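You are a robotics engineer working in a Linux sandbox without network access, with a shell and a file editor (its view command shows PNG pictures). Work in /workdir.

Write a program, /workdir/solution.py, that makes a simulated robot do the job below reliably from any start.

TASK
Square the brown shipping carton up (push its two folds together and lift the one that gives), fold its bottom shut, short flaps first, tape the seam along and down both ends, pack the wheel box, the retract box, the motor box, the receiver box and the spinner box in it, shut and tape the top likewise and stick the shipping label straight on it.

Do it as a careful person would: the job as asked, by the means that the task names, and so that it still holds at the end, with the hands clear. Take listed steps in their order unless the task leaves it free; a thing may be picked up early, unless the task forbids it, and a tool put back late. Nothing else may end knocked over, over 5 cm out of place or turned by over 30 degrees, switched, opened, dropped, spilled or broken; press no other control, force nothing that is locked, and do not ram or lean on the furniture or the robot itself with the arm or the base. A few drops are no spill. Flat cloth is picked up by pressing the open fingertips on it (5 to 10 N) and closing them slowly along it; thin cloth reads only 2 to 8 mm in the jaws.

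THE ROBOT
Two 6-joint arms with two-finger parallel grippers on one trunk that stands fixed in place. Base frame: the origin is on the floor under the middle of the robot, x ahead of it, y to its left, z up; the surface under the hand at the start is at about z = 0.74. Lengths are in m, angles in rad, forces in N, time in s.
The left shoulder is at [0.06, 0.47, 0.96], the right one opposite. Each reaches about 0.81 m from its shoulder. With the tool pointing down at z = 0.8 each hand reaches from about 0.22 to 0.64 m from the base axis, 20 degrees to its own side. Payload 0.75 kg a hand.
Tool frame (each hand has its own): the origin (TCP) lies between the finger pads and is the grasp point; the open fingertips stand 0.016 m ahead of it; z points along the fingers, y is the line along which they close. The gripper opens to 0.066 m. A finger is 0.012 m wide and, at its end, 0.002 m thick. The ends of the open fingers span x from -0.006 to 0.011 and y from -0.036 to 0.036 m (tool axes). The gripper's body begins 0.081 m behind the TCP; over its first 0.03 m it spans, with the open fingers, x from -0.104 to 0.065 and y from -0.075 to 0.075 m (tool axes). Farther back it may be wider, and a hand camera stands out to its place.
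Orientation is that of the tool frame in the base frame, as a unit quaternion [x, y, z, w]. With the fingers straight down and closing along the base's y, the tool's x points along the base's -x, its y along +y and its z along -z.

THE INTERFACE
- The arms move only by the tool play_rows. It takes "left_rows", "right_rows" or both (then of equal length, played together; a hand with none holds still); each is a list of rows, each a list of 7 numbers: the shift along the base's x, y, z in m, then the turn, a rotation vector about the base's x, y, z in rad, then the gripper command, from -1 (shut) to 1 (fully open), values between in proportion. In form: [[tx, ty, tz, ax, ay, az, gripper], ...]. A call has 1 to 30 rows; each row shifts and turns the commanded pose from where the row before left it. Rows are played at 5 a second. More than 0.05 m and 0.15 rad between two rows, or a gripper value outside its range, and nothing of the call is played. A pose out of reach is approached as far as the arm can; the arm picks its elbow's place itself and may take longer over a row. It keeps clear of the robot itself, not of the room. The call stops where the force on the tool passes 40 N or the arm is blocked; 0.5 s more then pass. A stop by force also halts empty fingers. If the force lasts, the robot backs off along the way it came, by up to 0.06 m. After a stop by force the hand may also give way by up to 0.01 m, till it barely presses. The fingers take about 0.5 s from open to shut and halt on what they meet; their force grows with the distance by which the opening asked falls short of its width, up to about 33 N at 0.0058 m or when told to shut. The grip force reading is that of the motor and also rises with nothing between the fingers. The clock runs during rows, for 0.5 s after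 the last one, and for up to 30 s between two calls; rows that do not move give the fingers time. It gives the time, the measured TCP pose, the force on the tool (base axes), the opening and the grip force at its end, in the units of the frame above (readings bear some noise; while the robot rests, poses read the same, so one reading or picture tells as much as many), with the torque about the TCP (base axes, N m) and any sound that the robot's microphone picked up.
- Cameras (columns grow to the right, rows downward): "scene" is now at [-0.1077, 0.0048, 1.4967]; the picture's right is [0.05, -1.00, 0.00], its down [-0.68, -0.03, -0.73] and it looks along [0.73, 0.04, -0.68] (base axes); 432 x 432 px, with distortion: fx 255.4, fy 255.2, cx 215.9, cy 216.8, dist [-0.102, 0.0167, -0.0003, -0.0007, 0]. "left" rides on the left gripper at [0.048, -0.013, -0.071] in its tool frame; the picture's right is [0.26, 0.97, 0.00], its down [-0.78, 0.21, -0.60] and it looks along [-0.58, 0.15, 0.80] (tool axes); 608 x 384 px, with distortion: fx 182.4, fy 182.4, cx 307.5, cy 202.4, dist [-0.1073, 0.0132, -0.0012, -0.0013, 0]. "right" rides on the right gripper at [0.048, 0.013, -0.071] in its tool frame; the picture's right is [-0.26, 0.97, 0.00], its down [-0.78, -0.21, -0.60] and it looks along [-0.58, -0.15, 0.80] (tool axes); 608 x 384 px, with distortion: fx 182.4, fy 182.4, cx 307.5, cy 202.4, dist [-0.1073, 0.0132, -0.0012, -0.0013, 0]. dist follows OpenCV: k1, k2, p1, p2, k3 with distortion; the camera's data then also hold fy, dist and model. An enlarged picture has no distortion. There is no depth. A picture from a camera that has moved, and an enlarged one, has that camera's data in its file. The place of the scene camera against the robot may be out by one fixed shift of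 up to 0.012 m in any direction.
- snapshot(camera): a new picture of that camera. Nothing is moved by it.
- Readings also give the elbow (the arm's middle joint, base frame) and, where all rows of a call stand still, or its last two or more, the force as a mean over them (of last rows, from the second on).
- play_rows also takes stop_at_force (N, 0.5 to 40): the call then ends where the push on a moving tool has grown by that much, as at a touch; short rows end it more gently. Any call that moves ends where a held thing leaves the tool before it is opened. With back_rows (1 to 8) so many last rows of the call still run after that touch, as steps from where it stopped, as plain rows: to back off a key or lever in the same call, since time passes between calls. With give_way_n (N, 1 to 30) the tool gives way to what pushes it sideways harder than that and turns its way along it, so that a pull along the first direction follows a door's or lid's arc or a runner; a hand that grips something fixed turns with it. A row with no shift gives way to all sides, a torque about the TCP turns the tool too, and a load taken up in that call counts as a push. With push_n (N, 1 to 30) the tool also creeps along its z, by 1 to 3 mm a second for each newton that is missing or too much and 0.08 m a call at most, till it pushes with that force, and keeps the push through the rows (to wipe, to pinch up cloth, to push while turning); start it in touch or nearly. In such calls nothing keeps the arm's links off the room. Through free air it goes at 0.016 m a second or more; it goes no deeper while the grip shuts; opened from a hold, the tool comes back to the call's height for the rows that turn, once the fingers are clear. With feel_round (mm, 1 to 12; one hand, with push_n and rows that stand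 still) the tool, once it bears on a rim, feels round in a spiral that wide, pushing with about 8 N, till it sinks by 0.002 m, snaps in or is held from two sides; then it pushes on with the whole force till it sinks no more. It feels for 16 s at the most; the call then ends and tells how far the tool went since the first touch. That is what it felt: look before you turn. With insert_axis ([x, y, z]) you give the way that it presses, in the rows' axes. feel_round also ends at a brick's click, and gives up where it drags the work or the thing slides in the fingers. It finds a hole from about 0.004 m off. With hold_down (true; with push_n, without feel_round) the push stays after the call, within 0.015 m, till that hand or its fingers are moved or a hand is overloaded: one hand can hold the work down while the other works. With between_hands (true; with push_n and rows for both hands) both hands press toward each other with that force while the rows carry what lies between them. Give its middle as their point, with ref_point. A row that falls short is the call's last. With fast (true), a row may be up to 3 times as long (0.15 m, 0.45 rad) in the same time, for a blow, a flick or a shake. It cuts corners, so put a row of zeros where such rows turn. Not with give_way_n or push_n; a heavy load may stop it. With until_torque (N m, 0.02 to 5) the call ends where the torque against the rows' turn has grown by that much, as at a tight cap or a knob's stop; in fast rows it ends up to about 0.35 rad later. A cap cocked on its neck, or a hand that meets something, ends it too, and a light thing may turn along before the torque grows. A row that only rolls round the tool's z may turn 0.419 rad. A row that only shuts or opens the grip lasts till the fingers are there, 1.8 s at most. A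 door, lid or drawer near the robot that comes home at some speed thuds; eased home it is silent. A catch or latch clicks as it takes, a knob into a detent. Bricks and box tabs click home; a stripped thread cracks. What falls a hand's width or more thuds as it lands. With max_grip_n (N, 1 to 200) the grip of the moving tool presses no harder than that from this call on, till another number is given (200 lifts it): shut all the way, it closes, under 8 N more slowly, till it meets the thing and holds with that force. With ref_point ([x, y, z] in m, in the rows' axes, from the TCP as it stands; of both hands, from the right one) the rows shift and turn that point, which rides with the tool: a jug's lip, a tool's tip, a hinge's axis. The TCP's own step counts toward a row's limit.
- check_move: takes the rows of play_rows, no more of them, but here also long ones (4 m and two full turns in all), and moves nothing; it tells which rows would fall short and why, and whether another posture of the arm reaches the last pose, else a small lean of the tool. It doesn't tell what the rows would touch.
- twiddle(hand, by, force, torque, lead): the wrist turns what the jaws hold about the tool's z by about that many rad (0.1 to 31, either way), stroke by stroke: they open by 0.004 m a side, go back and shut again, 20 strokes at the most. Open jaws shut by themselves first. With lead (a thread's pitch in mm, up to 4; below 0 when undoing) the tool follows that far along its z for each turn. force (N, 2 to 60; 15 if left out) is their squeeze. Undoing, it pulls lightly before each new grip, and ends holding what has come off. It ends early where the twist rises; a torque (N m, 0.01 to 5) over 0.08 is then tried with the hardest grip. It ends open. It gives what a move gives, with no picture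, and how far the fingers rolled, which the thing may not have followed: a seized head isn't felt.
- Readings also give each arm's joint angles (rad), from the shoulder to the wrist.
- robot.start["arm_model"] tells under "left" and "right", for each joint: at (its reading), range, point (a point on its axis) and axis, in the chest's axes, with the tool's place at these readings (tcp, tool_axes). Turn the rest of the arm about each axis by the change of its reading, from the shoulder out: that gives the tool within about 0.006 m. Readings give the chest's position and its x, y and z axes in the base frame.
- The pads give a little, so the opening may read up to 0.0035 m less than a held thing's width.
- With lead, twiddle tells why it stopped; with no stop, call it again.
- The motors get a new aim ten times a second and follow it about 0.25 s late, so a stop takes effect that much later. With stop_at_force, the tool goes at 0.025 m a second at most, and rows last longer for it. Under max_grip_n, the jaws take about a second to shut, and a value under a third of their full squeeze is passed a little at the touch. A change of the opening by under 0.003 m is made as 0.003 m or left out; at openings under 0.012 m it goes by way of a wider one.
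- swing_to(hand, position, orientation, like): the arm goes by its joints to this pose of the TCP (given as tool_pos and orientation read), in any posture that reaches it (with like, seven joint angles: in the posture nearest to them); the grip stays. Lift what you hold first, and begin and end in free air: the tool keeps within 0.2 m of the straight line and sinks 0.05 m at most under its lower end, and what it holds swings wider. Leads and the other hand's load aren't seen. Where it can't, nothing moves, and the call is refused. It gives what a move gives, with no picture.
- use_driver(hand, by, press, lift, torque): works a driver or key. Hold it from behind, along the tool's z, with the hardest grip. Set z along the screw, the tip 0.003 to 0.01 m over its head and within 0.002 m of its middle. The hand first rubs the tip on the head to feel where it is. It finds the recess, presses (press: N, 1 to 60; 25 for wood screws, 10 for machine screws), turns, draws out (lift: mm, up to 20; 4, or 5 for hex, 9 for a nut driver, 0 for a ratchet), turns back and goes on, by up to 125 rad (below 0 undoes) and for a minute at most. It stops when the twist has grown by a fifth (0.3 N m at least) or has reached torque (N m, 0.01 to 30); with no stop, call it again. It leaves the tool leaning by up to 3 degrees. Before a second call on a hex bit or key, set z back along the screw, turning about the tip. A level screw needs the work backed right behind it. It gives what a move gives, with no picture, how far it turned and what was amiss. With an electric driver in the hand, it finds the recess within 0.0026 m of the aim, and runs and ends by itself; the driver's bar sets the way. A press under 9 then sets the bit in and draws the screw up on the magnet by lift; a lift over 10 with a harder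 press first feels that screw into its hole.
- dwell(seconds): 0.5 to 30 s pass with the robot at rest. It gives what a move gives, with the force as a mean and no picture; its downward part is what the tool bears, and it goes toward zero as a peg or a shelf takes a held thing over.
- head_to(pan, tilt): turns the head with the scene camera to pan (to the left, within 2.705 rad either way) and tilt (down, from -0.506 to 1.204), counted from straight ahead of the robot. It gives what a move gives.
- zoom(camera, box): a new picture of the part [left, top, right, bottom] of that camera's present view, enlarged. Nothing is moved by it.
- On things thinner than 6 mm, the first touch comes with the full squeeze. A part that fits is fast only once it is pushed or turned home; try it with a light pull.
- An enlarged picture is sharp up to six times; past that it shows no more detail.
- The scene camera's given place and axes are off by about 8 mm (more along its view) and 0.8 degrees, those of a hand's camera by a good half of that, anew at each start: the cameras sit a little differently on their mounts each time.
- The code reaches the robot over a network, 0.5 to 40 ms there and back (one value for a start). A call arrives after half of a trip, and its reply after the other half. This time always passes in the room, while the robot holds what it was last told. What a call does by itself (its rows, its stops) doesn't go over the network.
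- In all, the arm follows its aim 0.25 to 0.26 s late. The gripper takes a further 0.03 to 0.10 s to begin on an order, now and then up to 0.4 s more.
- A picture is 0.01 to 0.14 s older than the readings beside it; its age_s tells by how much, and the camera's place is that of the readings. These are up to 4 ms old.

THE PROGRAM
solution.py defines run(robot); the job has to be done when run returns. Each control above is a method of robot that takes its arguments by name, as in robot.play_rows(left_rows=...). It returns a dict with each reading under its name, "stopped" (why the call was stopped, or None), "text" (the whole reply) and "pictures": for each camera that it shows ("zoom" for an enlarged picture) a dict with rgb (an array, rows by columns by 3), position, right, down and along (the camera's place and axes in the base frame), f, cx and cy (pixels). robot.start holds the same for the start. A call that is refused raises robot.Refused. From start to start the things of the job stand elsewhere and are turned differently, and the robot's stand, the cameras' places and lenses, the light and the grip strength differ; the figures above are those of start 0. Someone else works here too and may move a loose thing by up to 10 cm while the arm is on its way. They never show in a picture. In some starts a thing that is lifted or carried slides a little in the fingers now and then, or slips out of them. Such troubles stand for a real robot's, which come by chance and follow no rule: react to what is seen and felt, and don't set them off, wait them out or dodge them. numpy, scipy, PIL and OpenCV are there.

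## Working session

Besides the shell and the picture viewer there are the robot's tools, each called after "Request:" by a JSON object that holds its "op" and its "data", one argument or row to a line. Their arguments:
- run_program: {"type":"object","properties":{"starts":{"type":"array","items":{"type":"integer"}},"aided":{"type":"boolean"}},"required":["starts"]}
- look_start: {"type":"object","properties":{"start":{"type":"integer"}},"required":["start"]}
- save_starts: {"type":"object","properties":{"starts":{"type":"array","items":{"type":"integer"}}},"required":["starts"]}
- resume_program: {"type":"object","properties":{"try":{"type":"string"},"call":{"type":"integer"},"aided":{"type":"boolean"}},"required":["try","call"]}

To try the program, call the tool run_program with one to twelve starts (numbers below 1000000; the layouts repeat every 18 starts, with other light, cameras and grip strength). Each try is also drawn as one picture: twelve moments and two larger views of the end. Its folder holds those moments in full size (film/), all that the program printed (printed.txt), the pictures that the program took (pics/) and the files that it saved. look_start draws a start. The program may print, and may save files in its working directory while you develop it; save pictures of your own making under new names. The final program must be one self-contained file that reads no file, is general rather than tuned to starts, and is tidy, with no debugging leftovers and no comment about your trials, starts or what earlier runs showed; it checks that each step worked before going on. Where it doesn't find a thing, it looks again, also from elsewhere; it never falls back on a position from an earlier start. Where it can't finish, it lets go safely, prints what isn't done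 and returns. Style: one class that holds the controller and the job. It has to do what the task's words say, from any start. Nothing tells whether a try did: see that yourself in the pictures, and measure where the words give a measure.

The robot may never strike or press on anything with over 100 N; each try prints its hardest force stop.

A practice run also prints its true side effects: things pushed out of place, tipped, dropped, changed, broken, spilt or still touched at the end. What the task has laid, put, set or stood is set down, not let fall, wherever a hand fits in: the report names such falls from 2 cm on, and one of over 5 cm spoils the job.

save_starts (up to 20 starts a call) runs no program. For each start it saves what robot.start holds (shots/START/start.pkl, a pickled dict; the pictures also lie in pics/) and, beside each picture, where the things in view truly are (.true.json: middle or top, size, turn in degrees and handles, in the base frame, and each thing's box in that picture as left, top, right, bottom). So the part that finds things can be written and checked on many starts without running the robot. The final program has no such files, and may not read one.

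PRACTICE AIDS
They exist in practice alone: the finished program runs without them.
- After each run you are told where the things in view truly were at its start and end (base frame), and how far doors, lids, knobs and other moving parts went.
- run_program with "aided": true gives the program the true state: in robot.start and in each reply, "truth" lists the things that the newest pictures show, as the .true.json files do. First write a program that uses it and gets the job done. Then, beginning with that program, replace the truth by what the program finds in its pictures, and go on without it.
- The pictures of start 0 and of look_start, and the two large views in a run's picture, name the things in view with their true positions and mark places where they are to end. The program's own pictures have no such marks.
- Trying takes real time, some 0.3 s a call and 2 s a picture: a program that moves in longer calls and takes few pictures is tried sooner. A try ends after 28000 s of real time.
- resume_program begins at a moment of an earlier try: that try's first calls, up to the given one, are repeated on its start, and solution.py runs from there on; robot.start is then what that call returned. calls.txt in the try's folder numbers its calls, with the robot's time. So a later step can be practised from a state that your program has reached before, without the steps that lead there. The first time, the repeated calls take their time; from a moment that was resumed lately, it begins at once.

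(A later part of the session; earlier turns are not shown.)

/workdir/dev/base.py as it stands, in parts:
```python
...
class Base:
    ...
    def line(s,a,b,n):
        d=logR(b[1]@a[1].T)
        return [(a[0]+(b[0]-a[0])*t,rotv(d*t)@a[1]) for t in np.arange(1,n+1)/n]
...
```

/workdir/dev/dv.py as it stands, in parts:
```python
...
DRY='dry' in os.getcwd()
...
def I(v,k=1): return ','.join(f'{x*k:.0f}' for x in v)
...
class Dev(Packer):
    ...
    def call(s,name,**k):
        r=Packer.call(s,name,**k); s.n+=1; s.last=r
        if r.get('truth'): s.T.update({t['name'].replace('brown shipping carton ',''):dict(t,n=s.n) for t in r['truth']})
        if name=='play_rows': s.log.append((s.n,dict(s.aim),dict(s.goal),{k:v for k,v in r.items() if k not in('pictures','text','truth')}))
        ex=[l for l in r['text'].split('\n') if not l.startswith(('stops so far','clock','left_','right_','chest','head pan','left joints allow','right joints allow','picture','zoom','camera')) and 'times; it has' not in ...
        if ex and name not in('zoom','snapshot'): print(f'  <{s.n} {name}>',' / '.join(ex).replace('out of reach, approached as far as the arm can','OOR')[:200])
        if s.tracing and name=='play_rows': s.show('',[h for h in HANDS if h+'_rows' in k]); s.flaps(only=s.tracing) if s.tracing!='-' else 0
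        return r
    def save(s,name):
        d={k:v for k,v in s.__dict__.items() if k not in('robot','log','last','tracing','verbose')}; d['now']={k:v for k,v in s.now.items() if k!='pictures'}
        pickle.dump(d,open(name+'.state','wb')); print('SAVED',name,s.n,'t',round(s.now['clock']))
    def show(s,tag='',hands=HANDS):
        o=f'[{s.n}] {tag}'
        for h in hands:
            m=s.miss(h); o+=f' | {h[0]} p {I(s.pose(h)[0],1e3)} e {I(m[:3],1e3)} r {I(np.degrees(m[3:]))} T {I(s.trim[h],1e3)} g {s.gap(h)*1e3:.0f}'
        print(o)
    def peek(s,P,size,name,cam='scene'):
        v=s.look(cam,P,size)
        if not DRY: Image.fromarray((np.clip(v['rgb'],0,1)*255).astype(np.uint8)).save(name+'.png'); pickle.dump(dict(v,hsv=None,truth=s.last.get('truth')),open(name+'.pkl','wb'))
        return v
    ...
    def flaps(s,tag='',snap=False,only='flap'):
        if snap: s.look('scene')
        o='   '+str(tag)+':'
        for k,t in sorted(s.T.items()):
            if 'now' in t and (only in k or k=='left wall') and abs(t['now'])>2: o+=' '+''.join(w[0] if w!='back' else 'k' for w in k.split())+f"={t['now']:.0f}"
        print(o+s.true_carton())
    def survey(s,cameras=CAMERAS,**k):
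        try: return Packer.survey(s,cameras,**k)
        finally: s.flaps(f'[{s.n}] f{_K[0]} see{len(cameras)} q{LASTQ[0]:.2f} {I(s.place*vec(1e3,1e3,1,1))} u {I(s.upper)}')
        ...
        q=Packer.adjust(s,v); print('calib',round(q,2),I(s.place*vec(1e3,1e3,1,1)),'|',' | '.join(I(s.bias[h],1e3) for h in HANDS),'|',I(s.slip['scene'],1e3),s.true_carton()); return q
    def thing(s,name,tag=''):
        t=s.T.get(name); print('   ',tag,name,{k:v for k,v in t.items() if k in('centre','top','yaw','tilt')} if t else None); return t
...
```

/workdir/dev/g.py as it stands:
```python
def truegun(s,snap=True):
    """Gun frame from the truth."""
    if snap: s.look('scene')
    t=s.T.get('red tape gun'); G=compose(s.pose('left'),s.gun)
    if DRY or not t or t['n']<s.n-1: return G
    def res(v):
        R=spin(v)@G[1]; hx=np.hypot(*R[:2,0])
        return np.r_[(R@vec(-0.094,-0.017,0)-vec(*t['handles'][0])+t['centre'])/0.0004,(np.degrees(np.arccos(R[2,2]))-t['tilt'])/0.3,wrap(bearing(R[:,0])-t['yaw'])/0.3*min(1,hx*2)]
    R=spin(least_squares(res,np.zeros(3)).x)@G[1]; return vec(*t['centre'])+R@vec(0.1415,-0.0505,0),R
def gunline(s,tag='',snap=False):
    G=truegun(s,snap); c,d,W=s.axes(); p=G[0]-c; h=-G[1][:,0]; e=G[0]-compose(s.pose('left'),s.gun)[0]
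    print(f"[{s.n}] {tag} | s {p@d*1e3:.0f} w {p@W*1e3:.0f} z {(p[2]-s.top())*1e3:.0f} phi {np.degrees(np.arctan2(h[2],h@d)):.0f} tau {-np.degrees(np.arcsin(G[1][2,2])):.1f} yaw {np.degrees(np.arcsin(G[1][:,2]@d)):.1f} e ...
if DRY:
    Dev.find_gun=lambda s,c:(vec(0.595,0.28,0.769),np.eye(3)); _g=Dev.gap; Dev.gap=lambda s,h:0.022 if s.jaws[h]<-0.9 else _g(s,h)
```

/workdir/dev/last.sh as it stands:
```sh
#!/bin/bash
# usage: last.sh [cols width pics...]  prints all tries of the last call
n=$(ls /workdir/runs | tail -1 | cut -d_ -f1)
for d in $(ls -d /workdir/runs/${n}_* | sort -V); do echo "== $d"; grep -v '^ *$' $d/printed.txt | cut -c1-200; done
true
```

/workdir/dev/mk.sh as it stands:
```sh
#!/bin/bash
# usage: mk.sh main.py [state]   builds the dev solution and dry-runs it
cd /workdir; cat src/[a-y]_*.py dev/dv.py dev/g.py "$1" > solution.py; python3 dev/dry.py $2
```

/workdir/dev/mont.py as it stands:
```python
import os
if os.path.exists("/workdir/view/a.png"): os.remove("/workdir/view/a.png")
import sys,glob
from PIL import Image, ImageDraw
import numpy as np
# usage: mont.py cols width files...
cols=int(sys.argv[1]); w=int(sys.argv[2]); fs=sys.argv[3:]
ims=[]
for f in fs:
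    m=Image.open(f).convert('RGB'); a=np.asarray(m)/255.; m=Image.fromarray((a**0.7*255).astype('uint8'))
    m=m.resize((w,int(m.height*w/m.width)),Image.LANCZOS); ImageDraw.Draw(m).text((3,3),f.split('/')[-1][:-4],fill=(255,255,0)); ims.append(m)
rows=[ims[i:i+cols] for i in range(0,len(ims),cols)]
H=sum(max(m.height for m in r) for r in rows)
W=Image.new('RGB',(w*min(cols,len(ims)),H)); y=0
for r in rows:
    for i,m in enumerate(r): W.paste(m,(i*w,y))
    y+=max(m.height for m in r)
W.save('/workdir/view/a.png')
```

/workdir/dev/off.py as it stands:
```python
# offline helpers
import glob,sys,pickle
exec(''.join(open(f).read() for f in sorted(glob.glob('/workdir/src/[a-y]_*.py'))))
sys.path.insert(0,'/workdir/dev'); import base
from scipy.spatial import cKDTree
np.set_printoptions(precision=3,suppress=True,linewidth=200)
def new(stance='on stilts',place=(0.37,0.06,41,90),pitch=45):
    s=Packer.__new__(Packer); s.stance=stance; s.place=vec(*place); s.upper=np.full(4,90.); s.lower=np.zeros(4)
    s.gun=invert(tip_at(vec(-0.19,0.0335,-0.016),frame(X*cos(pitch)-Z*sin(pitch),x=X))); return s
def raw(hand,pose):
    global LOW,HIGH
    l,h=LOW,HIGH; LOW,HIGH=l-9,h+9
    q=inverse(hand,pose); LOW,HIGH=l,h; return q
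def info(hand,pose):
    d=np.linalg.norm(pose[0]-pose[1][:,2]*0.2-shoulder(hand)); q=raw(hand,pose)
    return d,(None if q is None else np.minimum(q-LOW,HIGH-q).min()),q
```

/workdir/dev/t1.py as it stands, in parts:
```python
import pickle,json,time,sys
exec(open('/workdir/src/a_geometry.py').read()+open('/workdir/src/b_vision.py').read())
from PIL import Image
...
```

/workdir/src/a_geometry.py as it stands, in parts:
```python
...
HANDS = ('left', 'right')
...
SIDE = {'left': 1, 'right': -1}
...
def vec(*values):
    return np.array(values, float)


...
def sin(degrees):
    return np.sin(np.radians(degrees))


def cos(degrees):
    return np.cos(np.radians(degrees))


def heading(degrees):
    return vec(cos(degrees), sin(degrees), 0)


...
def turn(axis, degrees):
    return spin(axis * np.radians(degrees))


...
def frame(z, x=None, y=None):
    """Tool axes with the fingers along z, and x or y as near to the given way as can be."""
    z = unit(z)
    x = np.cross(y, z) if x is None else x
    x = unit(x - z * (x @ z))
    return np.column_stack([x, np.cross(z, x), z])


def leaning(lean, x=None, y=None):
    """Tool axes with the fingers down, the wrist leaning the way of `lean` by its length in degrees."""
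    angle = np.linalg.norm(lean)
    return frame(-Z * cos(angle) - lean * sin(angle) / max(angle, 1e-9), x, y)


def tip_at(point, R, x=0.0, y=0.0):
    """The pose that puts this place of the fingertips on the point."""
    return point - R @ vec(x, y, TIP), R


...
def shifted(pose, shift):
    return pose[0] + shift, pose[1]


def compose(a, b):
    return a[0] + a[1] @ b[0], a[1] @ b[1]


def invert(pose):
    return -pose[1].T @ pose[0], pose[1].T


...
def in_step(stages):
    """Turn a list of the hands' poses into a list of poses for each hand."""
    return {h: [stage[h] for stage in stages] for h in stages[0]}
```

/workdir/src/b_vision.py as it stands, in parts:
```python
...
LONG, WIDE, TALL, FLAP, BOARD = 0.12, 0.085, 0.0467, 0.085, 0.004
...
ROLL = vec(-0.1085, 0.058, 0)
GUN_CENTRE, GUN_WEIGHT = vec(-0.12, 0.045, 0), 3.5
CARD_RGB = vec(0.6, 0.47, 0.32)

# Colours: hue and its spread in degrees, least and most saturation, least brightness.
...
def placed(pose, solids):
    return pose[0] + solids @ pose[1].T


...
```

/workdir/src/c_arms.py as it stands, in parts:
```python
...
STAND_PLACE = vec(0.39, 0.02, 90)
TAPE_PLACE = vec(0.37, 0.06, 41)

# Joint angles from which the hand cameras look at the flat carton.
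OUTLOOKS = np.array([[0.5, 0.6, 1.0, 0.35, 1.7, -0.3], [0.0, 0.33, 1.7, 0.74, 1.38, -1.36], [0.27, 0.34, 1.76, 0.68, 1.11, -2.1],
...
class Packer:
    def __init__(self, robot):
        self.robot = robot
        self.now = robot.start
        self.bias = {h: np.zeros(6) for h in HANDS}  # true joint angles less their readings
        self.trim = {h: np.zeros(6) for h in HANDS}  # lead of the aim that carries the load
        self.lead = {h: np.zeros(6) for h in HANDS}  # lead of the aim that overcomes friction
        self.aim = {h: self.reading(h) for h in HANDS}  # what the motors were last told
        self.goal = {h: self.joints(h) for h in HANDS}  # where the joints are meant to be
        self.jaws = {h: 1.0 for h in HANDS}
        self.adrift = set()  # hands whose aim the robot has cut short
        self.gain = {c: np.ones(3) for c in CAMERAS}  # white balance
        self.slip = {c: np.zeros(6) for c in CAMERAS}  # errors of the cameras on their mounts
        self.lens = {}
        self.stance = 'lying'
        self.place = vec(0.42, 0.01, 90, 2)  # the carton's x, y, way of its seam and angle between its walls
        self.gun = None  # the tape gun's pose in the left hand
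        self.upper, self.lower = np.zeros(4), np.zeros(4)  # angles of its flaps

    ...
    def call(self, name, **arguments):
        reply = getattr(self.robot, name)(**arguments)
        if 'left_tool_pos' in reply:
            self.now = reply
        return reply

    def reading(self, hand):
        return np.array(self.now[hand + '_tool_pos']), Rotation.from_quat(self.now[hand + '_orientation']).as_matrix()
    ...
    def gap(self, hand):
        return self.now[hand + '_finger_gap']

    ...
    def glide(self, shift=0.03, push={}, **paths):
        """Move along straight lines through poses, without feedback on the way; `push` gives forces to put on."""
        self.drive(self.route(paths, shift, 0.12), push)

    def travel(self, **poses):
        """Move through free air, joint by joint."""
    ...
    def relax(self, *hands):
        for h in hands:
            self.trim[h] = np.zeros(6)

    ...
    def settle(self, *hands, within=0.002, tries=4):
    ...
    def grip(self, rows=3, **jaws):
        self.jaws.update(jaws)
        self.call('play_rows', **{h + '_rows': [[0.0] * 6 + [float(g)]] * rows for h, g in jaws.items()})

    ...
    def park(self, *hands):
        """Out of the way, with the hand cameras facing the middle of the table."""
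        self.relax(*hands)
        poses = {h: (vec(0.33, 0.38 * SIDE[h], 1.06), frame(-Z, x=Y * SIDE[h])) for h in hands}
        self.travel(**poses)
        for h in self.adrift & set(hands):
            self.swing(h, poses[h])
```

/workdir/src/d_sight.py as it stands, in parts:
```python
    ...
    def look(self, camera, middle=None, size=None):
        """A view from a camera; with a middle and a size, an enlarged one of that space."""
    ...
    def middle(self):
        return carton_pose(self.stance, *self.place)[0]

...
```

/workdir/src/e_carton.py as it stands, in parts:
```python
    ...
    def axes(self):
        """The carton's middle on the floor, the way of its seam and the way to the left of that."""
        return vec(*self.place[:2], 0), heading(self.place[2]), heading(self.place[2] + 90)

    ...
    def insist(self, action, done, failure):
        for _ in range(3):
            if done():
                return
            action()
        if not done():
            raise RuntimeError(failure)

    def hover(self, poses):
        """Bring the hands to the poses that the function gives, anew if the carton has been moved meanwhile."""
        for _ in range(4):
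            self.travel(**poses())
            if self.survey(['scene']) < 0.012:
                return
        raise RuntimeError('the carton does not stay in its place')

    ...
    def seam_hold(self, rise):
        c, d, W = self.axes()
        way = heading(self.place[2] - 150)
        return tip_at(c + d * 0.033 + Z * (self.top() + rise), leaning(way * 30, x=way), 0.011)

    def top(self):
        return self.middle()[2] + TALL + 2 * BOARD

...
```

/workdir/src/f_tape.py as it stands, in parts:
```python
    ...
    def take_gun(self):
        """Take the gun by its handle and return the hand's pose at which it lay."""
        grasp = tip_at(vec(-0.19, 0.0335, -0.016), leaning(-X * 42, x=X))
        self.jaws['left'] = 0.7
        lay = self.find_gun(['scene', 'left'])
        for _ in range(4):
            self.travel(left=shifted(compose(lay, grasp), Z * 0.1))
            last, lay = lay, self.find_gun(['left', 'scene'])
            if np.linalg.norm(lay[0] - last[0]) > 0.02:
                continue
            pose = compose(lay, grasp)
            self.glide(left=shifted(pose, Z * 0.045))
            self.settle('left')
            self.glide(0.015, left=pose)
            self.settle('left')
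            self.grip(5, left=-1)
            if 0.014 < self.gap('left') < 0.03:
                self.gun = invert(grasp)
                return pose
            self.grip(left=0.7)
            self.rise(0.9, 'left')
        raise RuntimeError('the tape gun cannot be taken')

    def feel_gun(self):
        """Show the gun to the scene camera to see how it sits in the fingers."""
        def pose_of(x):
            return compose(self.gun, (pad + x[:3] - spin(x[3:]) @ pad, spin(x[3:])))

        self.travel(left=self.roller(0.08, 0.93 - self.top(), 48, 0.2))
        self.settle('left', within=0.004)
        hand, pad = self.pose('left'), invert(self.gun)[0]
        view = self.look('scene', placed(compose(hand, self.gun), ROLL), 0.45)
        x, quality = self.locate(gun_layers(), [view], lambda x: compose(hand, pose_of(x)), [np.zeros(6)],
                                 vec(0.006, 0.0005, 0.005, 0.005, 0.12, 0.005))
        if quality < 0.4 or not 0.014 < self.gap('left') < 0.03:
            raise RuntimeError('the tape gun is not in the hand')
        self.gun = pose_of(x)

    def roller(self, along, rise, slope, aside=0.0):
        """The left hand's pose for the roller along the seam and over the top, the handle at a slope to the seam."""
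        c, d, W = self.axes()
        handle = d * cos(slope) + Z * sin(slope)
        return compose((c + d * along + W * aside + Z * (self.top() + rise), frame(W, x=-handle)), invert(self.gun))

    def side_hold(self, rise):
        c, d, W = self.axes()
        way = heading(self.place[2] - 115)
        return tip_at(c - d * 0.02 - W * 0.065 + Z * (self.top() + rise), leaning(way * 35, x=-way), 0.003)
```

```bash
cd /workdir; bash dev/last.sh; python3 dev/mont.py 4 380 runs/047_start5/fit003.jpg runs/047_start5/g0.png runs/047_start5/a?.png
```

```text
== /workdir/runs/047_start5
[184] felt | s 80 w 167 z 8 phi 47 tau 6.1 yaw -4.3 err 3,-1,5 g 22
pitch 41.58820279297207 [np.float64(0.6105769230769231)]
[184]  | l p 405,323,1103 e 1,-1,2 r -1,1,-0 T 0,0,0,0,0,0 g 22
SAVED felt 185 t 211
[186]  | l p 152,-131,1038 e -4,-4,-5 r 1,1,-1 T 0,0,0,0,0,0 g 22
[191] pre | s -150 w -0 z -36 phi 121 tau 1.1 yaw 0.4 err -1,0,4 g 22
[191]  | l p 157,-125,1045 e 0,1,3 r -0,-0,-0 T 3,-36,20,-16,2,26 g 22
SAVED pre 191 t 219
  <192 play_rows> heard: rip
[193] (-0.136, -0.042, 122, 2, 0) | s -137 w 3 z -36 phi 121 tau 2.0 yaw -1.3 err -2,1,4 g 22
  <194 play_rows> heard: rip
[195] (-0.136, -0.042, 122, 4.5, 0) | s -139 w 2 z -42 phi 118 tau 1.2 yaw -1.0 err -9,1,-4 g 22
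[197] (-0.136, -0.01, 122, 4.5, 1) | s -138 w -7 z -5 phi 116 tau 2.1 yaw 1.9 err -15,-8,-8 g 23
   : kbf=87 fbf=87 lbf=91 lw=88 rbf=90 true 380,49,876 yaw 39
  <199 play_rows> heard: rip
[200] (-0.135, 0.004, 120, 4.5, 1) | s -134 w -9 z 5 phi 115 tau 2.1 yaw 0.6 err -15,-7,-8 g 23
[202] (-0.128, 0.016, 116, 3, 1) | s -107 w -15 z 24 phi 115 tau 2.0 yaw 1.8 err -8,-8,-1 g 22
[204] (-0.115, 0.016, 112, 1, 0) | s -114 w -10 z 19 phi 109 tau 3.2 yaw 0.2 err -8,-7,-2 g 22
[206] (-0.11, 0.012, 110, 0, -6) | s -114 w -6 z 15 phi 108 tau 3.2 yaw 0.7 err -0,-9,4 g 22
   : kbf=87 fbf=87 lbf=91 lw=88 rbf=90 true 380,49,876 yaw 39
   : kbf=87 fbf=87 lbf=91 lw=88 rbf=90 in 382,51,921 yaw 39
SAVED mid 214 t 236
  <215 play_rows> heard: rip, rip
[216] (-0.05, 0.012, 90, 1, -7) | s -42 w 4 z 15 phi 90 tau 2.0 yaw -6.7 err 1,-3,4 g 22
  <217 play_rows> heard: rip, rip
[218] (0.03, 0.012, 75, 1, -7) | s 35 w 2 z 15 phi 75 tau 1.8 yaw -1.7 err -0,-9,5 g 22
  <219 play_rows> heard: rip, rip
[220] (0.1, 0.012, 55, 1, -7) | s 108 w -2 z 14 phi 56 tau 1.1 yaw -3.2 err 2,-9,3 g 22
   : kbf=87 fbf=87 lbf=91 lw=88 rbf=90 in 382,51,921 yaw 39
SAVED end 221 t 246
[223] (0.12, 0.012, 48, 1, -6) | s 135 w -1 z 8 phi 50 tau 1.1 yaw -2.5 err 3,-9,5 g 22
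[225] (0.132, 0.008, 42, -1, -4) | s 126 w -4 z 11 phi 42 tau -0.1 yaw -2.3 err 1,-9,4 g 22
[227] (0.136, 0, 38, -4, -2) | s 102 w -4 z 16 phi 35 tau -2.0 yaw -1.3 err 2,-8,6 g 22
  <228 play_rows> heard: rip
[229] (0.136, -0.02, 35, -4.5, -1) | s 95 w -8 z 15 phi 29 tau -2.0 yaw -2.1 err 2,-9,6 g 22
  <230 play_rows> heard: rip
[231] (0.136, -0.048, 35, -4.5, -1) | s 78 w -13 z 16 phi 20 tau -4.0 yaw -4.2 err -9,-12,23 g 23
   : kbf=87 fbf=87 lbf=91 lw=88 rbf=90 in 382,51,921 yaw 39
SAVED wall 232 t 252
[234] (0.136, -0.048, 50, -4, 0) | s 68 w -12 z 14 phi 35 tau -1.9 yaw -6.1 err -14,-10,19 g 23
  <235 play_rows> heard: rip
[236] (0.14, -0.048, 65, -4, 0) | s 61 w -12 z 14 phi 49 tau -0.9 yaw -8.6 err -21,-6,18 g 24
[238] (0.17, -0.048, 65, 0, 0) | s 97 w -10 z 14 phi 48 tau -5.0 yaw -12.4 err -30,2,21 g 25
   : kbf=87 fbf=87 lbf=91 lw=88 rbf=90 in 382,51,921 yaw 39
[239]  | l p 542,182,1113 e -12,-14,32 r -5,5,5 T 3,-36,20,-16,2,26 g 25 | r p 409,-26,940 e 0,-4,-2 r 0,0,0 T -11,-21,7,31,-5,-29 g 0
```

View /workdir/view/a.png

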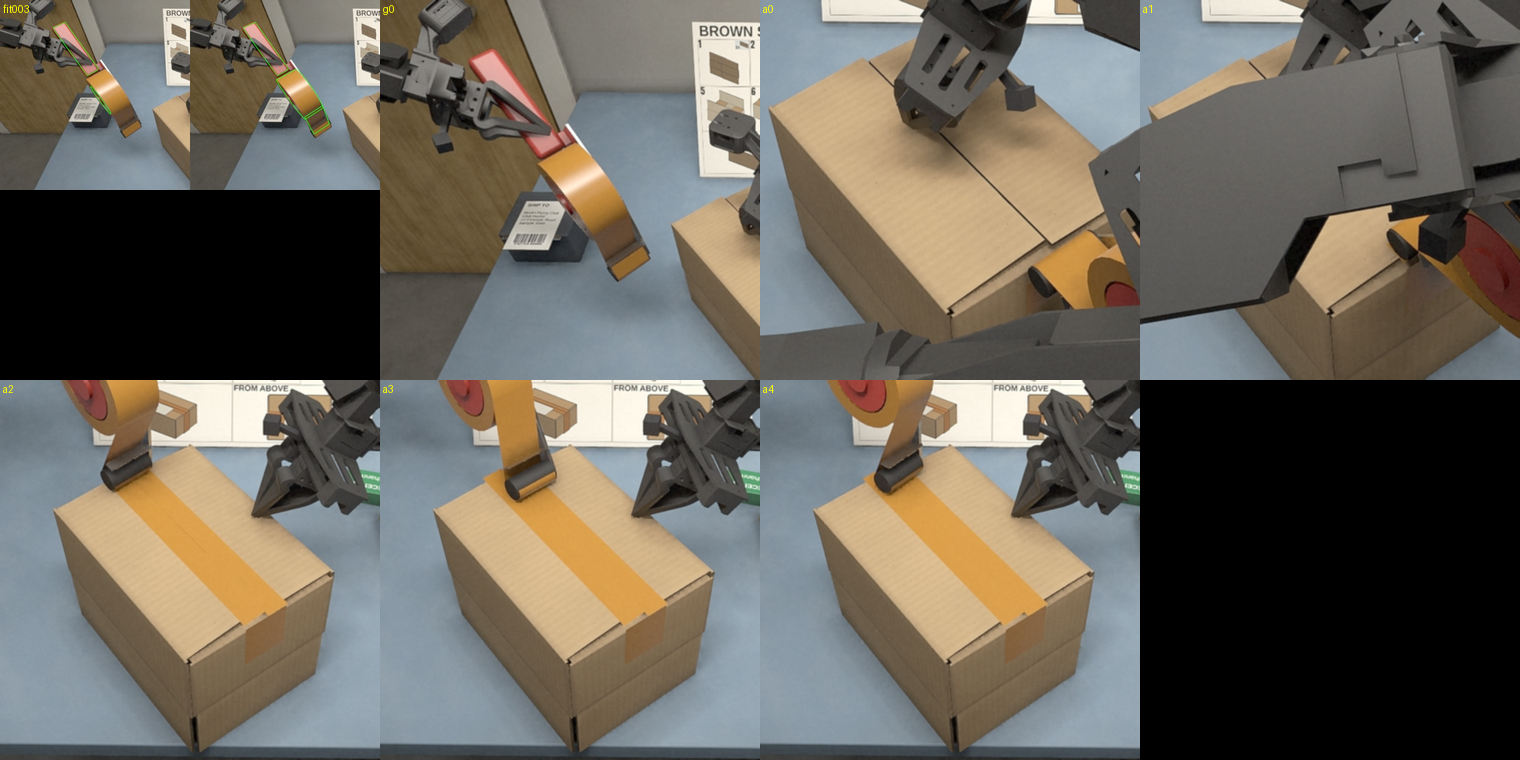

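```bash
cd /workdir; cat > dev/m3.py <<'E'
def main(robot,S):
    s=Dev(robot,'047_start5/end'); S.append(s)
    R=s.roller; c,d,W=s.axes()
    def go(*pts,sh=0.01):
        for p in pts:
            s.glide(sh,{'left':d*p[3]+Z*p[4]},left=R(*p[:3])); gunline(s,str(p),True)
        s.flaps(only='bottom')
    go((0.125,0.012,48,0,-5),(0.138,0.002,42,0,-2),(0.138,-0.014,38,-1,0),(0.136,-0.022,35,-3.5,0),(0.136,-0.035,35,-3.5,0),(0.136,-0.048,35,-3.5,0))
    s.peek(s.middle(),0.4,'a3'); s.save('wall')
    go((0.136,-0.048,45,-3.5,0),(0.138,-0.048,55,-3.5,0),(0.14,-0.048,65,-3.5,0),(0.144,-0.048,75,-3.5,0),(0.17,-0.048,65,0,0))
    s.peek(s.middle(),0.4,'a4'); go((0.19,-0.0,65,0,0)); s.peek(s.middle(),0.5,'a5'); s.show()
E
bash dev/mk.sh dev/m3.py 047_start5/end
```

```text
dry ok 248
```

Request:
{"op": "resume_program", "data": {
  "try": "047_start5",
  "call": 221,
  "aided": true
}}

```text
start 5: the program ran to its end; ended at 262 s after 27 calls; force stops 0; side effects: spares carton back bottom is still touched; tape gun is still touched; picture: runs/048_start5/film.png
truly, at the start (base frame, m): wheel box middle [0.549, -0.226, 0.755], turned 5.0 degrees; brown shipping carton inside top [0.39, 0.105, 0.828], turned -90.0 degrees; retract box middle [0.455, -0.412, 0.756], turned -5.0 degrees; motor box middle [0.296, -0.28, 0.76], turned 18.0 degrees; receiver box middle [0.636, -0.187, 0.752], turned 76.0 degrees; spinner box middle [0.356, -0.363, 0.761], turned -173.0 degrees; shipping label middle [0.52, 0.465, 0.815], turned -90.0 degrees; brown shipping carton left wall middle [0.435, 0.14, 0.749], turned to 2.0 degrees (shut 90.0, open 0.0); brown shipping carton left bottom flap middle [0.345, 0.14, 0.749], turned to 0.0 degrees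 (shut 90.0, open 0.0); brown shipping carton front bottom flap middle [0.341, 0.105, 0.742], turned to 0.0 degrees (shut 90.0, open 0.0); brown shipping carton left top flap middle [0.525, 0.14, 0.749], turned to 0.0 degrees (shut 90.0, open 0.0); red tape gun middle [0.454, 0.33, 0.769], turned 0.0 degrees; brown shipping carton back bottom flap middle [0.341, -0.065, 0.752], turned to 0.0 degrees (shut 90.0, open 0.0); brown shipping carton back wall middle [0.435, -0.065, 0.752], turned to 178.0 degrees (shut 90.0, open 0.0); brown shipping carton back top flap middle [0.529, -0.065, 0.752], turned to 0.0 degrees (shut 90.0, open 0.0); label feeder middle [0.546, 0.465, 0.777], turned -90.0 degrees
truly, at the end (base frame, m): brown shipping carton middle [0.326, 0.119, 0.876], turned -141.0 degrees; wheel box middle [0.547, -0.229, 0.755], turned 6.0 degrees; brown shipping carton inside top [0.381, 0.051, 0.921], turned -141.0 degrees; retract box middle [0.455, -0.412, 0.756], turned -5.0 degrees; motor box middle [0.296, -0.28, 0.76], turned 18.0 degrees; receiver box middle [0.636, -0.187, 0.752], turned 76.0 degrees; spinner box middle [0.356, -0.363, 0.761], turned -173.0 degrees; shipping label middle [0.52, 0.465, 0.815], turned -90.0 degrees; brown shipping carton back bottom flap middle [0.404, 0.014, 0.929], turned to 87.0 degrees (shut 90.0, open 0.0); brown shipping carton back wall middle [0.432, -0.019, 0.876], turned to 92.0 degrees (shut 90.0, open 0.0); red tape gun middle [0.538, 0.182, 1.088], turned -133.0 degrees; brown shipping carton right bottom flap middle [0.319, -0.001, 0.923], turned to 89.7 degrees (shut 90.0, open 0.0); brown shipping carton front bottom flap middle [0.354, 0.085, 0.929], turned to 87.0 degrees (shut 90.0, open 0.0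); brown shipping carton right wall middle [0.285, -0.027, 0.876], turned to 88.0 degrees (shut 90.0, open 0.0); brown shipping carton right top flap middle [0.285, -0.027, 0.787], turned to 0.6 degrees (shut 90.0, open 0.0); brown shipping carton front top flap middle [0.327, 0.118, 0.783], turned to 0.9 degrees (shut 90.0, open 0.0)
truly, parts that move: brown shipping carton left wall turns from 90 (shut) to 0 (open) degrees: 2 at the start, 2 to 88 on the way, 88 at the end; brown shipping carton left bottom flap turns from 90 (shut) to 0 (open) degrees: 0 at the start, 0 to 91.4 on the way, 91.3 at the end; brown shipping carton front bottom flap turns from 90 (shut) to 0 (open) degrees: 0 at the start, 0 to 87 on the way, 87 at the end; brown shipping carton left top flap turns from 90 (shut) to 0 (open) degrees: 0 at the start, -1.2 to 0 on the way, -1.2 at the end; brown shipping carton back bottom flap turns from 90 (shut) to 0 (open) degrees: 0 at the start, 0 to 87.1 on the way, 87 at the end; brown shipping carton back wall turns from 90 (shut) to 0 (open) degrees: 178 at the start, 92 to 178 on the way, 92 at the end; brown shipping carton back top flap turns from 90 (shut) to 0 (open) degrees: 0 at the start, 0 to 0 on the way, 0 at the end; brown shipping carton right bottom flap turns from 90 (shut) to 0 (open) degrees: 89.6 at the start, 89.6 to 89.7 on the way, 89.7 at the end
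```

```bash
cd /workdir; bash dev/last.sh; python3 dev/mont.py 3 430 runs/048_start5/a?.png
```

```text
== /workdir/runs/048_start5
[223] (0.125, 0.012, 48, 0, -5) | s 130 w -3 z 12 phi 49 tau 1.1 yaw -2.6 err 1,-10,5 g 22
[225] (0.138, 0.002, 42, 0, -2) | s 137 w -6 z 9 phi 42 tau 1.0 yaw -2.9 err 3,-9,4 g 22
[227] (0.138, -0.014, 38, -1, 0) | s 130 w -6 z 2 phi 37 tau 0.1 yaw -3.4 err 3,-9,5 g 22
[229] (0.136, -0.022, 35, -3.5, 0) | s 132 w -6 z -0 phi 34 tau -0.1 yaw -4.3 err 5,-10,2 g 22
  <230 play_rows> heard: rip
[231] (0.136, -0.035, 35, -3.5, 0) | s 134 w -9 z -30 phi 38 tau 0.1 yaw -3.7 err 13,-12,-6 g 23
[233] (0.136, -0.048, 35, -3.5, 0) | s 135 w -7 z -45 phi 39 tau -1.0 yaw -4.6 err 15,-12,-8 g 22
   : kbf=87 fbf=87 lbf=91 lw=88 rbf=90 true 379,50,876 yaw 39
SAVED wall 234 t 253
  <235 play_rows> heard: snap
[236] (0.136, -0.048, 45, -3.5, 0) | s 135 w -6 z -50 phi 49 tau 0.0 yaw -3.8 err 17,-12,-7 g 23
[238] (0.138, -0.048, 55, -3.5, 0) | s 140 w -6 z -47 phi 59 tau 1.0 yaw -4.2 err 19,-12,-4 g 23
[240] (0.14, -0.048, 65, -3.5, 0) | s 143 w -5 z -42 phi 69 tau 2.1 yaw -3.6 err 19,-10,-1 g 23
[242] (0.144, -0.048, 75, -3.5, 0) | s 147 w -5 z -35 phi 79 tau 3.2 yaw -0.6 err 19,-8,3 g 23
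[244] (0.17, -0.048, 65, 0, 0) | s 176 w -3 z -40 phi 68 tau 1.9 yaw -3.5 err 11,-10,1 g 22
   : kbf=87 fbf=87 lbf=91 lw=88 rbf=90 true 379,50,876 yaw 39
[247] (0.19, -0.0, 65, 0, 0) | s 196 w -4 z 8 phi 67 tau 2.1 yaw -2.9 err 11,-9,1 g 22
   : kbf=87 fbf=87 lbf=91 lw=88 rbf=90 true 379,50,876 yaw 39
[248]  | l p 566,210,1134 e -3,1,6 r -0,1,1 T 3,-36,20,-16,2,26 g 22 | r p 407,-25,940 e -1,-3,-2 r 0,0,0 T -11,-21,7,31,-5,-29 g 0
```

View /workdir/view/a.png

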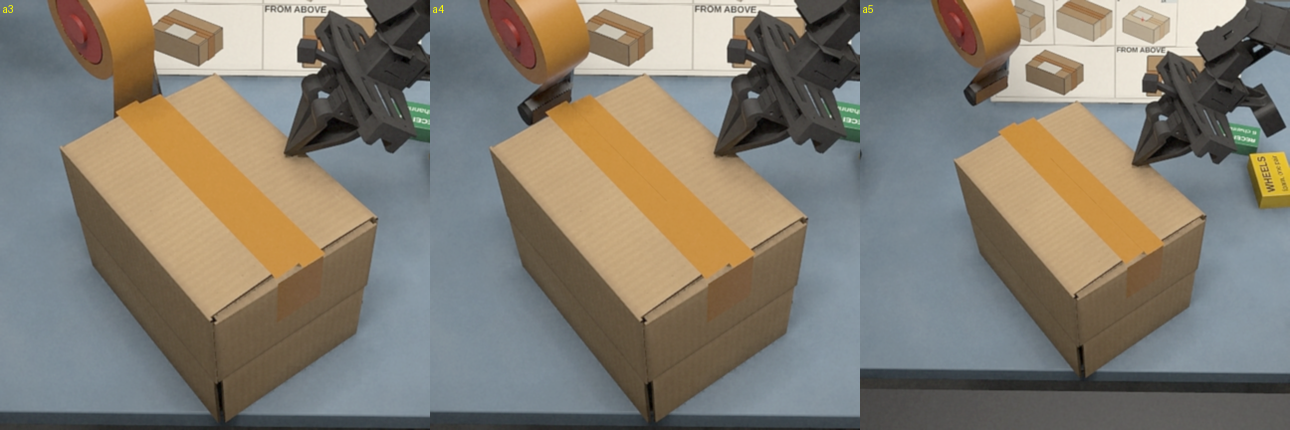

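```bash
cd /workdir; python3 dev/mont.py 2 640 runs/002_start0/sheetR_zoom.png runs/002_start0/sheet_zoom.png
```

```text
(no output)
```

View /workdir/view/a.png

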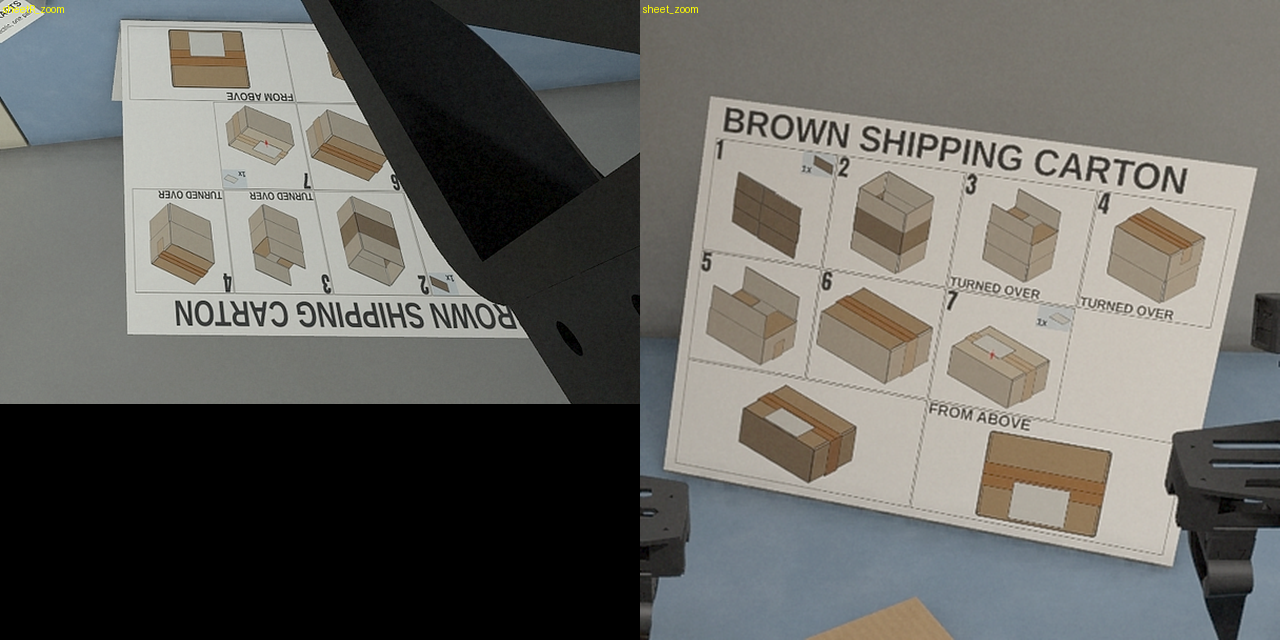

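```bash
cd /workdir; cat > dev/t11.py <<'E'
exec(open('/workdir/dev/off.py').read())
def hand(h,x,y,z,psi,rho,lam,sg):
    R=turn(Z,psi)@turn(X,rho); n=R[:,0]*SIDE[h]
    return tip_at(vec(x,y,z)+n*0.124,frame(-(n*cos(lam)+R[:,2]*sin(lam)),y=R[:,1]*sg),0.003)
for way in(1,-1):
  for sg in(1,-1):
    for h in HANDS:
      keys=[(0.38,0.05,0.86,39,0,55),(0.38,0.05,0.90,45,0,55),(0.40,0.01,0.94,90,0,30),(0.40,0.01,0.94,90,30*way,0),(0.40,0.01,0.94,90,90*way,0),(0.40,0.01,0.94,90,150*way,0),(0.40,0.01,0.92,90,180*way,-40),(0.40,0.0,0.812,90,180*way,-40)]
      Q=[raw(h,hand(h,*(vec(*a)*(1-t)+vec(*b)*t),sg)) for a,b in zip(keys,keys[1:]) for t in np.linspace(0,1,12)]
      if any(q is None for q in Q): print(way,sg,h,'far'); continue
      Q=np.array(Q); U=np.unwrap(Q,axis=0); print(way,sg,h,'x up at start %.0f'%np.sign(hand(h,*keys[0],sg)[1][2,0]),'min',U.min(0).round(1),'max',U.max(0).round(1),'step %.2f'%np.abs(np.diff(U,axis=0)).max())
E
python3 dev/t11.py
```

```text
1 1 left x up at start 1 min [0.3 0.3 0.8 0.6 0.8 1. ] max [0.5 1.  2.1 1.9 1.7 4.4] step 0.16
1 1 right x up at start -1 min [ 0.4  0.1  1.9 -0.7  0.2 -2.1] max [1.2 0.5 2.1 1.9 1.4 1.3] step 0.64
1 -1 left x up at start -1 min [ 0.3  0.3  0.8  0.6  0.8 -2.1] max [0.5 1.  2.1 1.9 1.7 1.3] step 0.16
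1 -1 right x up at start 1 min [ 0.4  0.1  1.9 -0.8  0.2 -5.2] max [ 1.2  0.5  2.1  1.9  1.4 -1.8] step 0.70
-1 1 left x up at start 1 min [ 0.3  0.3  0.8  0.6  0.8 -2.2] max [0.5 1.  2.1 1.9 1.7 1.2] step 0.13
-1 1 right x up at start -1 min [ 0.4  0.1  1.9 -0.7  0.2 -5.4] max [1.2 0.5 2.1 1.9 1.4 1.1] step 0.64
-1 -1 left x up at start -1 min [ 0.3  0.3  0.8  0.6  0.8 -5.4] max [ 0.5  1.   2.1  1.9  1.7 -1.9] step 0.13
-1 -1 right x up at start 1 min [ 0.4  0.1  1.9 -0.8  0.2 -8.5] max [ 1.2  0.5  2.1  1.9  1.4 -2. ] step 0.70
```

```bash
cd /workdir; python3 - <<'E'
p='src/c_arms.py'; s=open(p).read()
s=s.replace("""            self.now = reply
        return reply
""","""            self.now = reply
        self.heard += ' '.join(line for line in reply['text'].splitlines() if line.startswith('heard'))
        return reply
""")
s=s.replace("        self.adrift = set()","        self.heard = ''\n        self.adrift = set()")
open(p,'w').write(s)

p='src/f_tape.py'; s=open(p).read()
s=s.replace("""            if 0.014 < self.gap('left') < 0.03:
                self.gun = invert(grasp)
                return pose
""","""            self.relax('left')
            if 0.014 < self.gap('left') < 0.03:
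                self.gun, self.gun_place = invert(grasp), lay
                self.glide(left=self.gun_path())
                return
""")
s=s.replace('''        """Take the gun by its handle and return the hand's pose at which it lay."""
        grasp = tip_at(vec(-0.19, 0.0335, -0.016), leaning(-X * 42, x=X))
''','''        grasp = GUN_GRASP
''')
s=s.replace("        grasp = GUN_GRASP\n","").replace("compose(lay, grasp)","compose(lay, GUN_GRASP)").replace("invert(grasp), lay","invert(GUN_GRASP), lay")
s=s.replace("    def feel_gun(",'''    def gun_path(self):
        """From the table till the gun hangs: the handle rises first, so that its weight does not twist it."""
        return [compose(self.gun_place, compose((vec(-back, 0, rise), turn(Y, angle)), GUN_GRASP))
                for angle, back, rise in ((20, 0.01, 0.012), (40, 0.05, 0.025), (60, 0.13, 0.045), (70, 0.22, 0.12))]

    def return_gun(self):
        pose = compose(self.gun_place, GUN_GRASP)
        self.relax('left')
        self.travel(left=self.gun_path()[-1])
        self.glide(left=self.gun_path()[::-1] + [shifted(pose, Z * 0.012)])
        self.gun = None
        self.glide(0.01, left=pose)
        self.settle('left', within=0.003, tries=2)
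        self.grip(left=0.7)
        self.relax('left')
        self.glide(left=[shifted(pose, Z * 0.03), shifted(pose, Z * 0.15)])
        self.park('left')

    def feel_gun(''')
s+='''
    def roll(self, *marks):
        """Lead the roller through marks of place along and up (mm), slope, and push along and up; tell where it is."""
        c, d, W = self.axes()
        for along, rise, slope, onward, upward in marks:
            self.glide(0.01, {'left': d * onward + Z * upward}, left=self.roller(along / 1000, rise / 1000, slope))
        at = placed(self.pose('left'), self.gun[0])
        return (at - c) @ d * 1000, (at[2] - self.top()) * 1000

    def stick_tape(self):
        """Press the tape's end on the near wall."""
        way_in = [self.roller(*mark) for mark in ((-0.1, 0.02, 85, 0.19), (-0.17, 0, 95, 0.12), (-0.16, -0.035, 110), (-0.15, -0.046, 122))]
        self.glide(left=way_in)
        self.settle('left')
        self.heard = ''
        self.roll((-136, -46, 122, 2, 0), (-136, -46, 122, 3.5, 0), (-136, -30, 122, 3.5, 0))
        if 'rip' not in self.heard:
            self.glide(left=way_in[::-1])
            self.feel_gun()

    def tape_seam(self):
        """Tape the held flaps: up the near wall, along the seam and down the far wall."""
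        self.take_gun()
        self.feel_gun()
        self.heard = ''
        self.insist(self.stick_tape, lambda: 'rip' in self.heard, 'the tape does not stick')
        self.roll((-136, -10, 122, 3.5, 1), (-135, 4, 120, 3.5, 1))
        for rise in (14, 20, 28):
            if self.roll((-128, rise, 116, 3, 1), (-115, rise, 112, 1, 0), (-110, 12, 110, 0, -6))[0] > -122:
                break
        else:
            raise RuntimeError('the roller does not get over the near edge')
        self.relax('right')
        self.glide(right=self.seam_hold(0.03))
        self.jaws['right'] = -1
        self.glide(right=[self.side_hold(0.03), self.side_hold(0.008)])
        self.settle('right')
        self.glide(0.01, {'right': -Z * 10}, right=self.side_hold(0))
        self.roll((-50, 12, 90, 1, -7), (30, 12, 75, 1, -7), (100, 12, 55, 1, -7), (125, 12, 48, 0, -5))
        for out in (139, 146, 154):
            if self.roll((out, 0, 42, 0, -2), (out, -16, 38, -1, 0))[1] < 0:
                break
        if self.roll((136, -24, 35, -3, 0), (136, -50, 35, -3, 0))[1] > -25:
            raise RuntimeError('the roller does not get down the far wall')
        slopes = iter((48, 60, 75))
        self.heard = ''
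        self.insist(lambda: self.roll((138, -50, next(slopes), -3.5, 0)), lambda: 'snap' in self.heard, 'the tape is not cut')
        self.roll((170, -45, 55, 0, 0))
        self.glide(left=[self.roller(0.17, 0.03, 65), self.roller(0.12, 0.03, 75, 0.17)])
        self.rise(self.top() + 0.06, 'right')
        self.park('right')
        self.return_gun()
'''
open(p,'w').write(s)
p='src/b_vision.py'; s=open(p).read()
s=s.replace("GUN_CENTRE, GUN_WEIGHT = vec(-0.12, 0.045, 0), 3.5\n","GUN_CENTRE, GUN_WEIGHT = vec(-0.12, 0.045, 0), 3.5\nGUN_GRASP = tip_at(vec(-0.19, 0.0335, -0.016), leaning(-X * 42, x=X))\n")
open(p,'w').write(s)
p='src/c_arms.py'; s=open(p).read()
s=s.replace("        self.gun = None  # the tape gun's pose in the left hand\n","        self.gun = self.gun_place = None  # the tape gun's pose in the left hand and on the table\n")
open(p,'w').write(s)

p='src/e_carton.py'; s=open(p).read()
s+='''
    def turn_over(self):
        """Hold the carton by its end walls between the open fingertips of both hands and turn it over."""
        def tips(place, z, roll, lean, gap=0.0):
            out, across, up = (turn(Z, place[2]) @ turn(X, roll)).T
            return {h: tip_at(vec(*place[:2], z) + out * side * (LONG + BOARD + 0.004 + gap),
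                              frame(-out * side * cos(lean) - up * sin(lean), y=-across * side), 0.003) for h, side in SIDE.items()}

        def squeeze(place, *stages, force=6, shift=0.03):
            self.glide(shift, {h: -heading(place[2]) * force * SIDE[h] for h in HANDS}, **in_step([tips(place, *s) for s in stages]))

        self.jaws.update(left=1, right=1)
        self.hover(lambda: tips(self.place, 0.99, 0, 55, 0.015))
        self.glide(**tips(self.place, 0.86, 0, 55, 0.015))
        self.settle(*HANDS, within=0.003)
        squeeze(self.place, (0.86, 0, 55), force=2, shift=0.01)
        squeeze(self.place, (0.86, 0, 55), (0.86, 0, 55), (0.9, 0, 55), shift=0.015)
        for t in (0.33, 0.66, 1):
            squeeze(self.place[:3] + (TURN_PLACE - self.place[:3]) * t, (0.9 + 0.035 * t, 0, 55))
        squeeze(TURN_PLACE, *[(0.935, roll, 0) for roll in range(0, 181, 30)], (0.9, 180, -44))
        squeeze(TURN_PLACE, (0.83, 180, -44), shift=0.02)
        squeeze(TURN_PLACE, (0.808, 180, -44), shift=0.006)
        squeeze(TURN_PLACE, (0.81, 180, -44), force=1)
        self.relax(*HANDS)
        self.glide(**in_step([tips(TURN_PLACE, z, 180, -44, 0.035) for z in (0.83, 1.0)]))
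        self.park(*HANDS)
        self.stance, self.upper, self.lower = 'upright', self.lower, self.upper
        self.place = np.r_[TURN_PLACE, 180 - self.place[3]]
        self.survey(flaps=5)
'''
open(p,'w').write(s)
p='src/c_arms.py'; s=open(p).read()
s=s.replace("TAPE_PLACE = vec(0.37, 0.06, 41)\n","TAPE_PLACE = vec(0.37, 0.06, 41)\nTURN_PLACE = vec(0.4, 0.01, 90)\n")
open(p,'w').write(s)
p='dev/dv.py'; s=open(p).read()
s=s.replace("        r=Packer.call(s,name,**k);","        r=Packer.call(s,name,**k); s.heard+='rip snap' if DRY else '';")
s=s.replace("    def thing(","""    def roll(s,*marks):
        for m in marks:
            r=Packer.roll(s,m)
            if s.verbose: gunline(s,I(m),True)
        return r
    def thing(""")
open(p,'w').write(s)
E
cat > dev/m2.py <<'E'
def main(robot,S):
    s=Dev(robot,'042_start5/held'); S.append(s); s.verbose=True
    s.tape_seam(); s.look('scene'); s.thing('red tape gun'); s.save('taped')
    c,d,W=s.axes(); s.jaws['left']=1
    s.travel(left=(c+d*0.2+W*0.03+Z*1.02,leaning(W*25-d*10,x=d))); s.glide(left=(c+d*0.2+W*0.03+Z*0.93,leaning(W*25-d*10,x=d))); s.peek(c+d*0.124+Z*0.9,0.15,'a0','left'); s.rise(1.02,'left'); s.park('left')
    s.peek(s.middle(),0.4,'a1')
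    s.tracing='-'; s.turn_over(); s.save('turned'); s.peek(s.middle(),0.4,'a2')
E
bash dev/mk.sh dev/m2.py 042_start5/held
```

```text
DRY 176 left q [ 0.62  0.28  2.4  -1.84  0.34 -0.78] [ 0.58  0.18  2.33 -1.01  0.29 -1.65]
DRY 230 left q [ 0.59  0.19  2.34 -0.98  0.29 -1.69] [ 0.63  0.28  2.41 -1.77  0.35 -0.86]
DRY eback (most recent call last):
  File "/workdir/solution.py", line 1131, in run
    try: main(robot,S)
         ~~~~^^^^^^^^^
  File "/workdir/solution.py", line 1155, in main
    s.tracing='-'; s.turn_over(); s.save('turned'); s.peek(s.middle(),0.4,'a2')
                   ~~~~~~~~~~~^^
  File "/workdir/solution.py", line 907, in turn_over
    self.hover(lambda: tips(self.place, 0.99, 0, 55, 0.015))
    ~~~~~~~~~~^^^^^^^^^^^^^^^^^^^^^^^^^^^^^^^^^^^^^^^^^^^^^^
  File "/workdir/solution.py", line 682, in hover
    self.travel(**poses())
    ~~~~~~~~~~~^^^^^^^^^^^
  File "/workdir/solution.py", line 455, in travel
    q0, q1 = self.goal[h], self.solve(h, pose)
                           ~~~~~~~~~~^^^^^^^^^
  File "/workdir/solution.py", line 403, in solve
    raise RuntimeError(f'the {hand} hand cannot reach {pose[0].round(3)}')
RuntimeError: the left hand cannot reach [0.497 0.147 1.005]

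dry ok 242
```

```bash
cd /workdir; python3 - <<'E'
p='src/e_carton.py'; s=open(p).read()
s=s.replace("""        self.hover(lambda: tips(self.place, 0.99, 0, 55, 0.015))
        self.glide(**tips(self.place, 0.86, 0, 55, 0.015))
""","""        self.hover(lambda: {h: shifted(pose, self.axes()[2] * 0.14 + Z * 0.04 if h == 'left' else Z * 0.12)
                            for h, pose in tips(self.place, 0.86, 0, 58, 0.018).items()})
        self.glide(**tips(self.place, 0.86, 0, 58, 0.012))
""").replace(", 0, 55)",", 0, 58)").replace("(0.9, 0, 58), shift","(0.885, 0, 58), shift").replace("0.9 + 0.035 * t","0.885 + 0.05 * t")
open(p,'w').write(s)
E
bash dev/mk.sh dev/m2.py 042_start5/held
```

```text
DRY 176 left q [ 0.62  0.28  2.4  -1.84  0.34 -0.78] [ 0.58  0.18  2.33 -1.01  0.29 -1.65]
DRY 230 left q [ 0.59  0.19  2.34 -0.98  0.29 -1.69] [ 0.63  0.28  2.41 -1.77  0.35 -0.86]
dry ok 265
```

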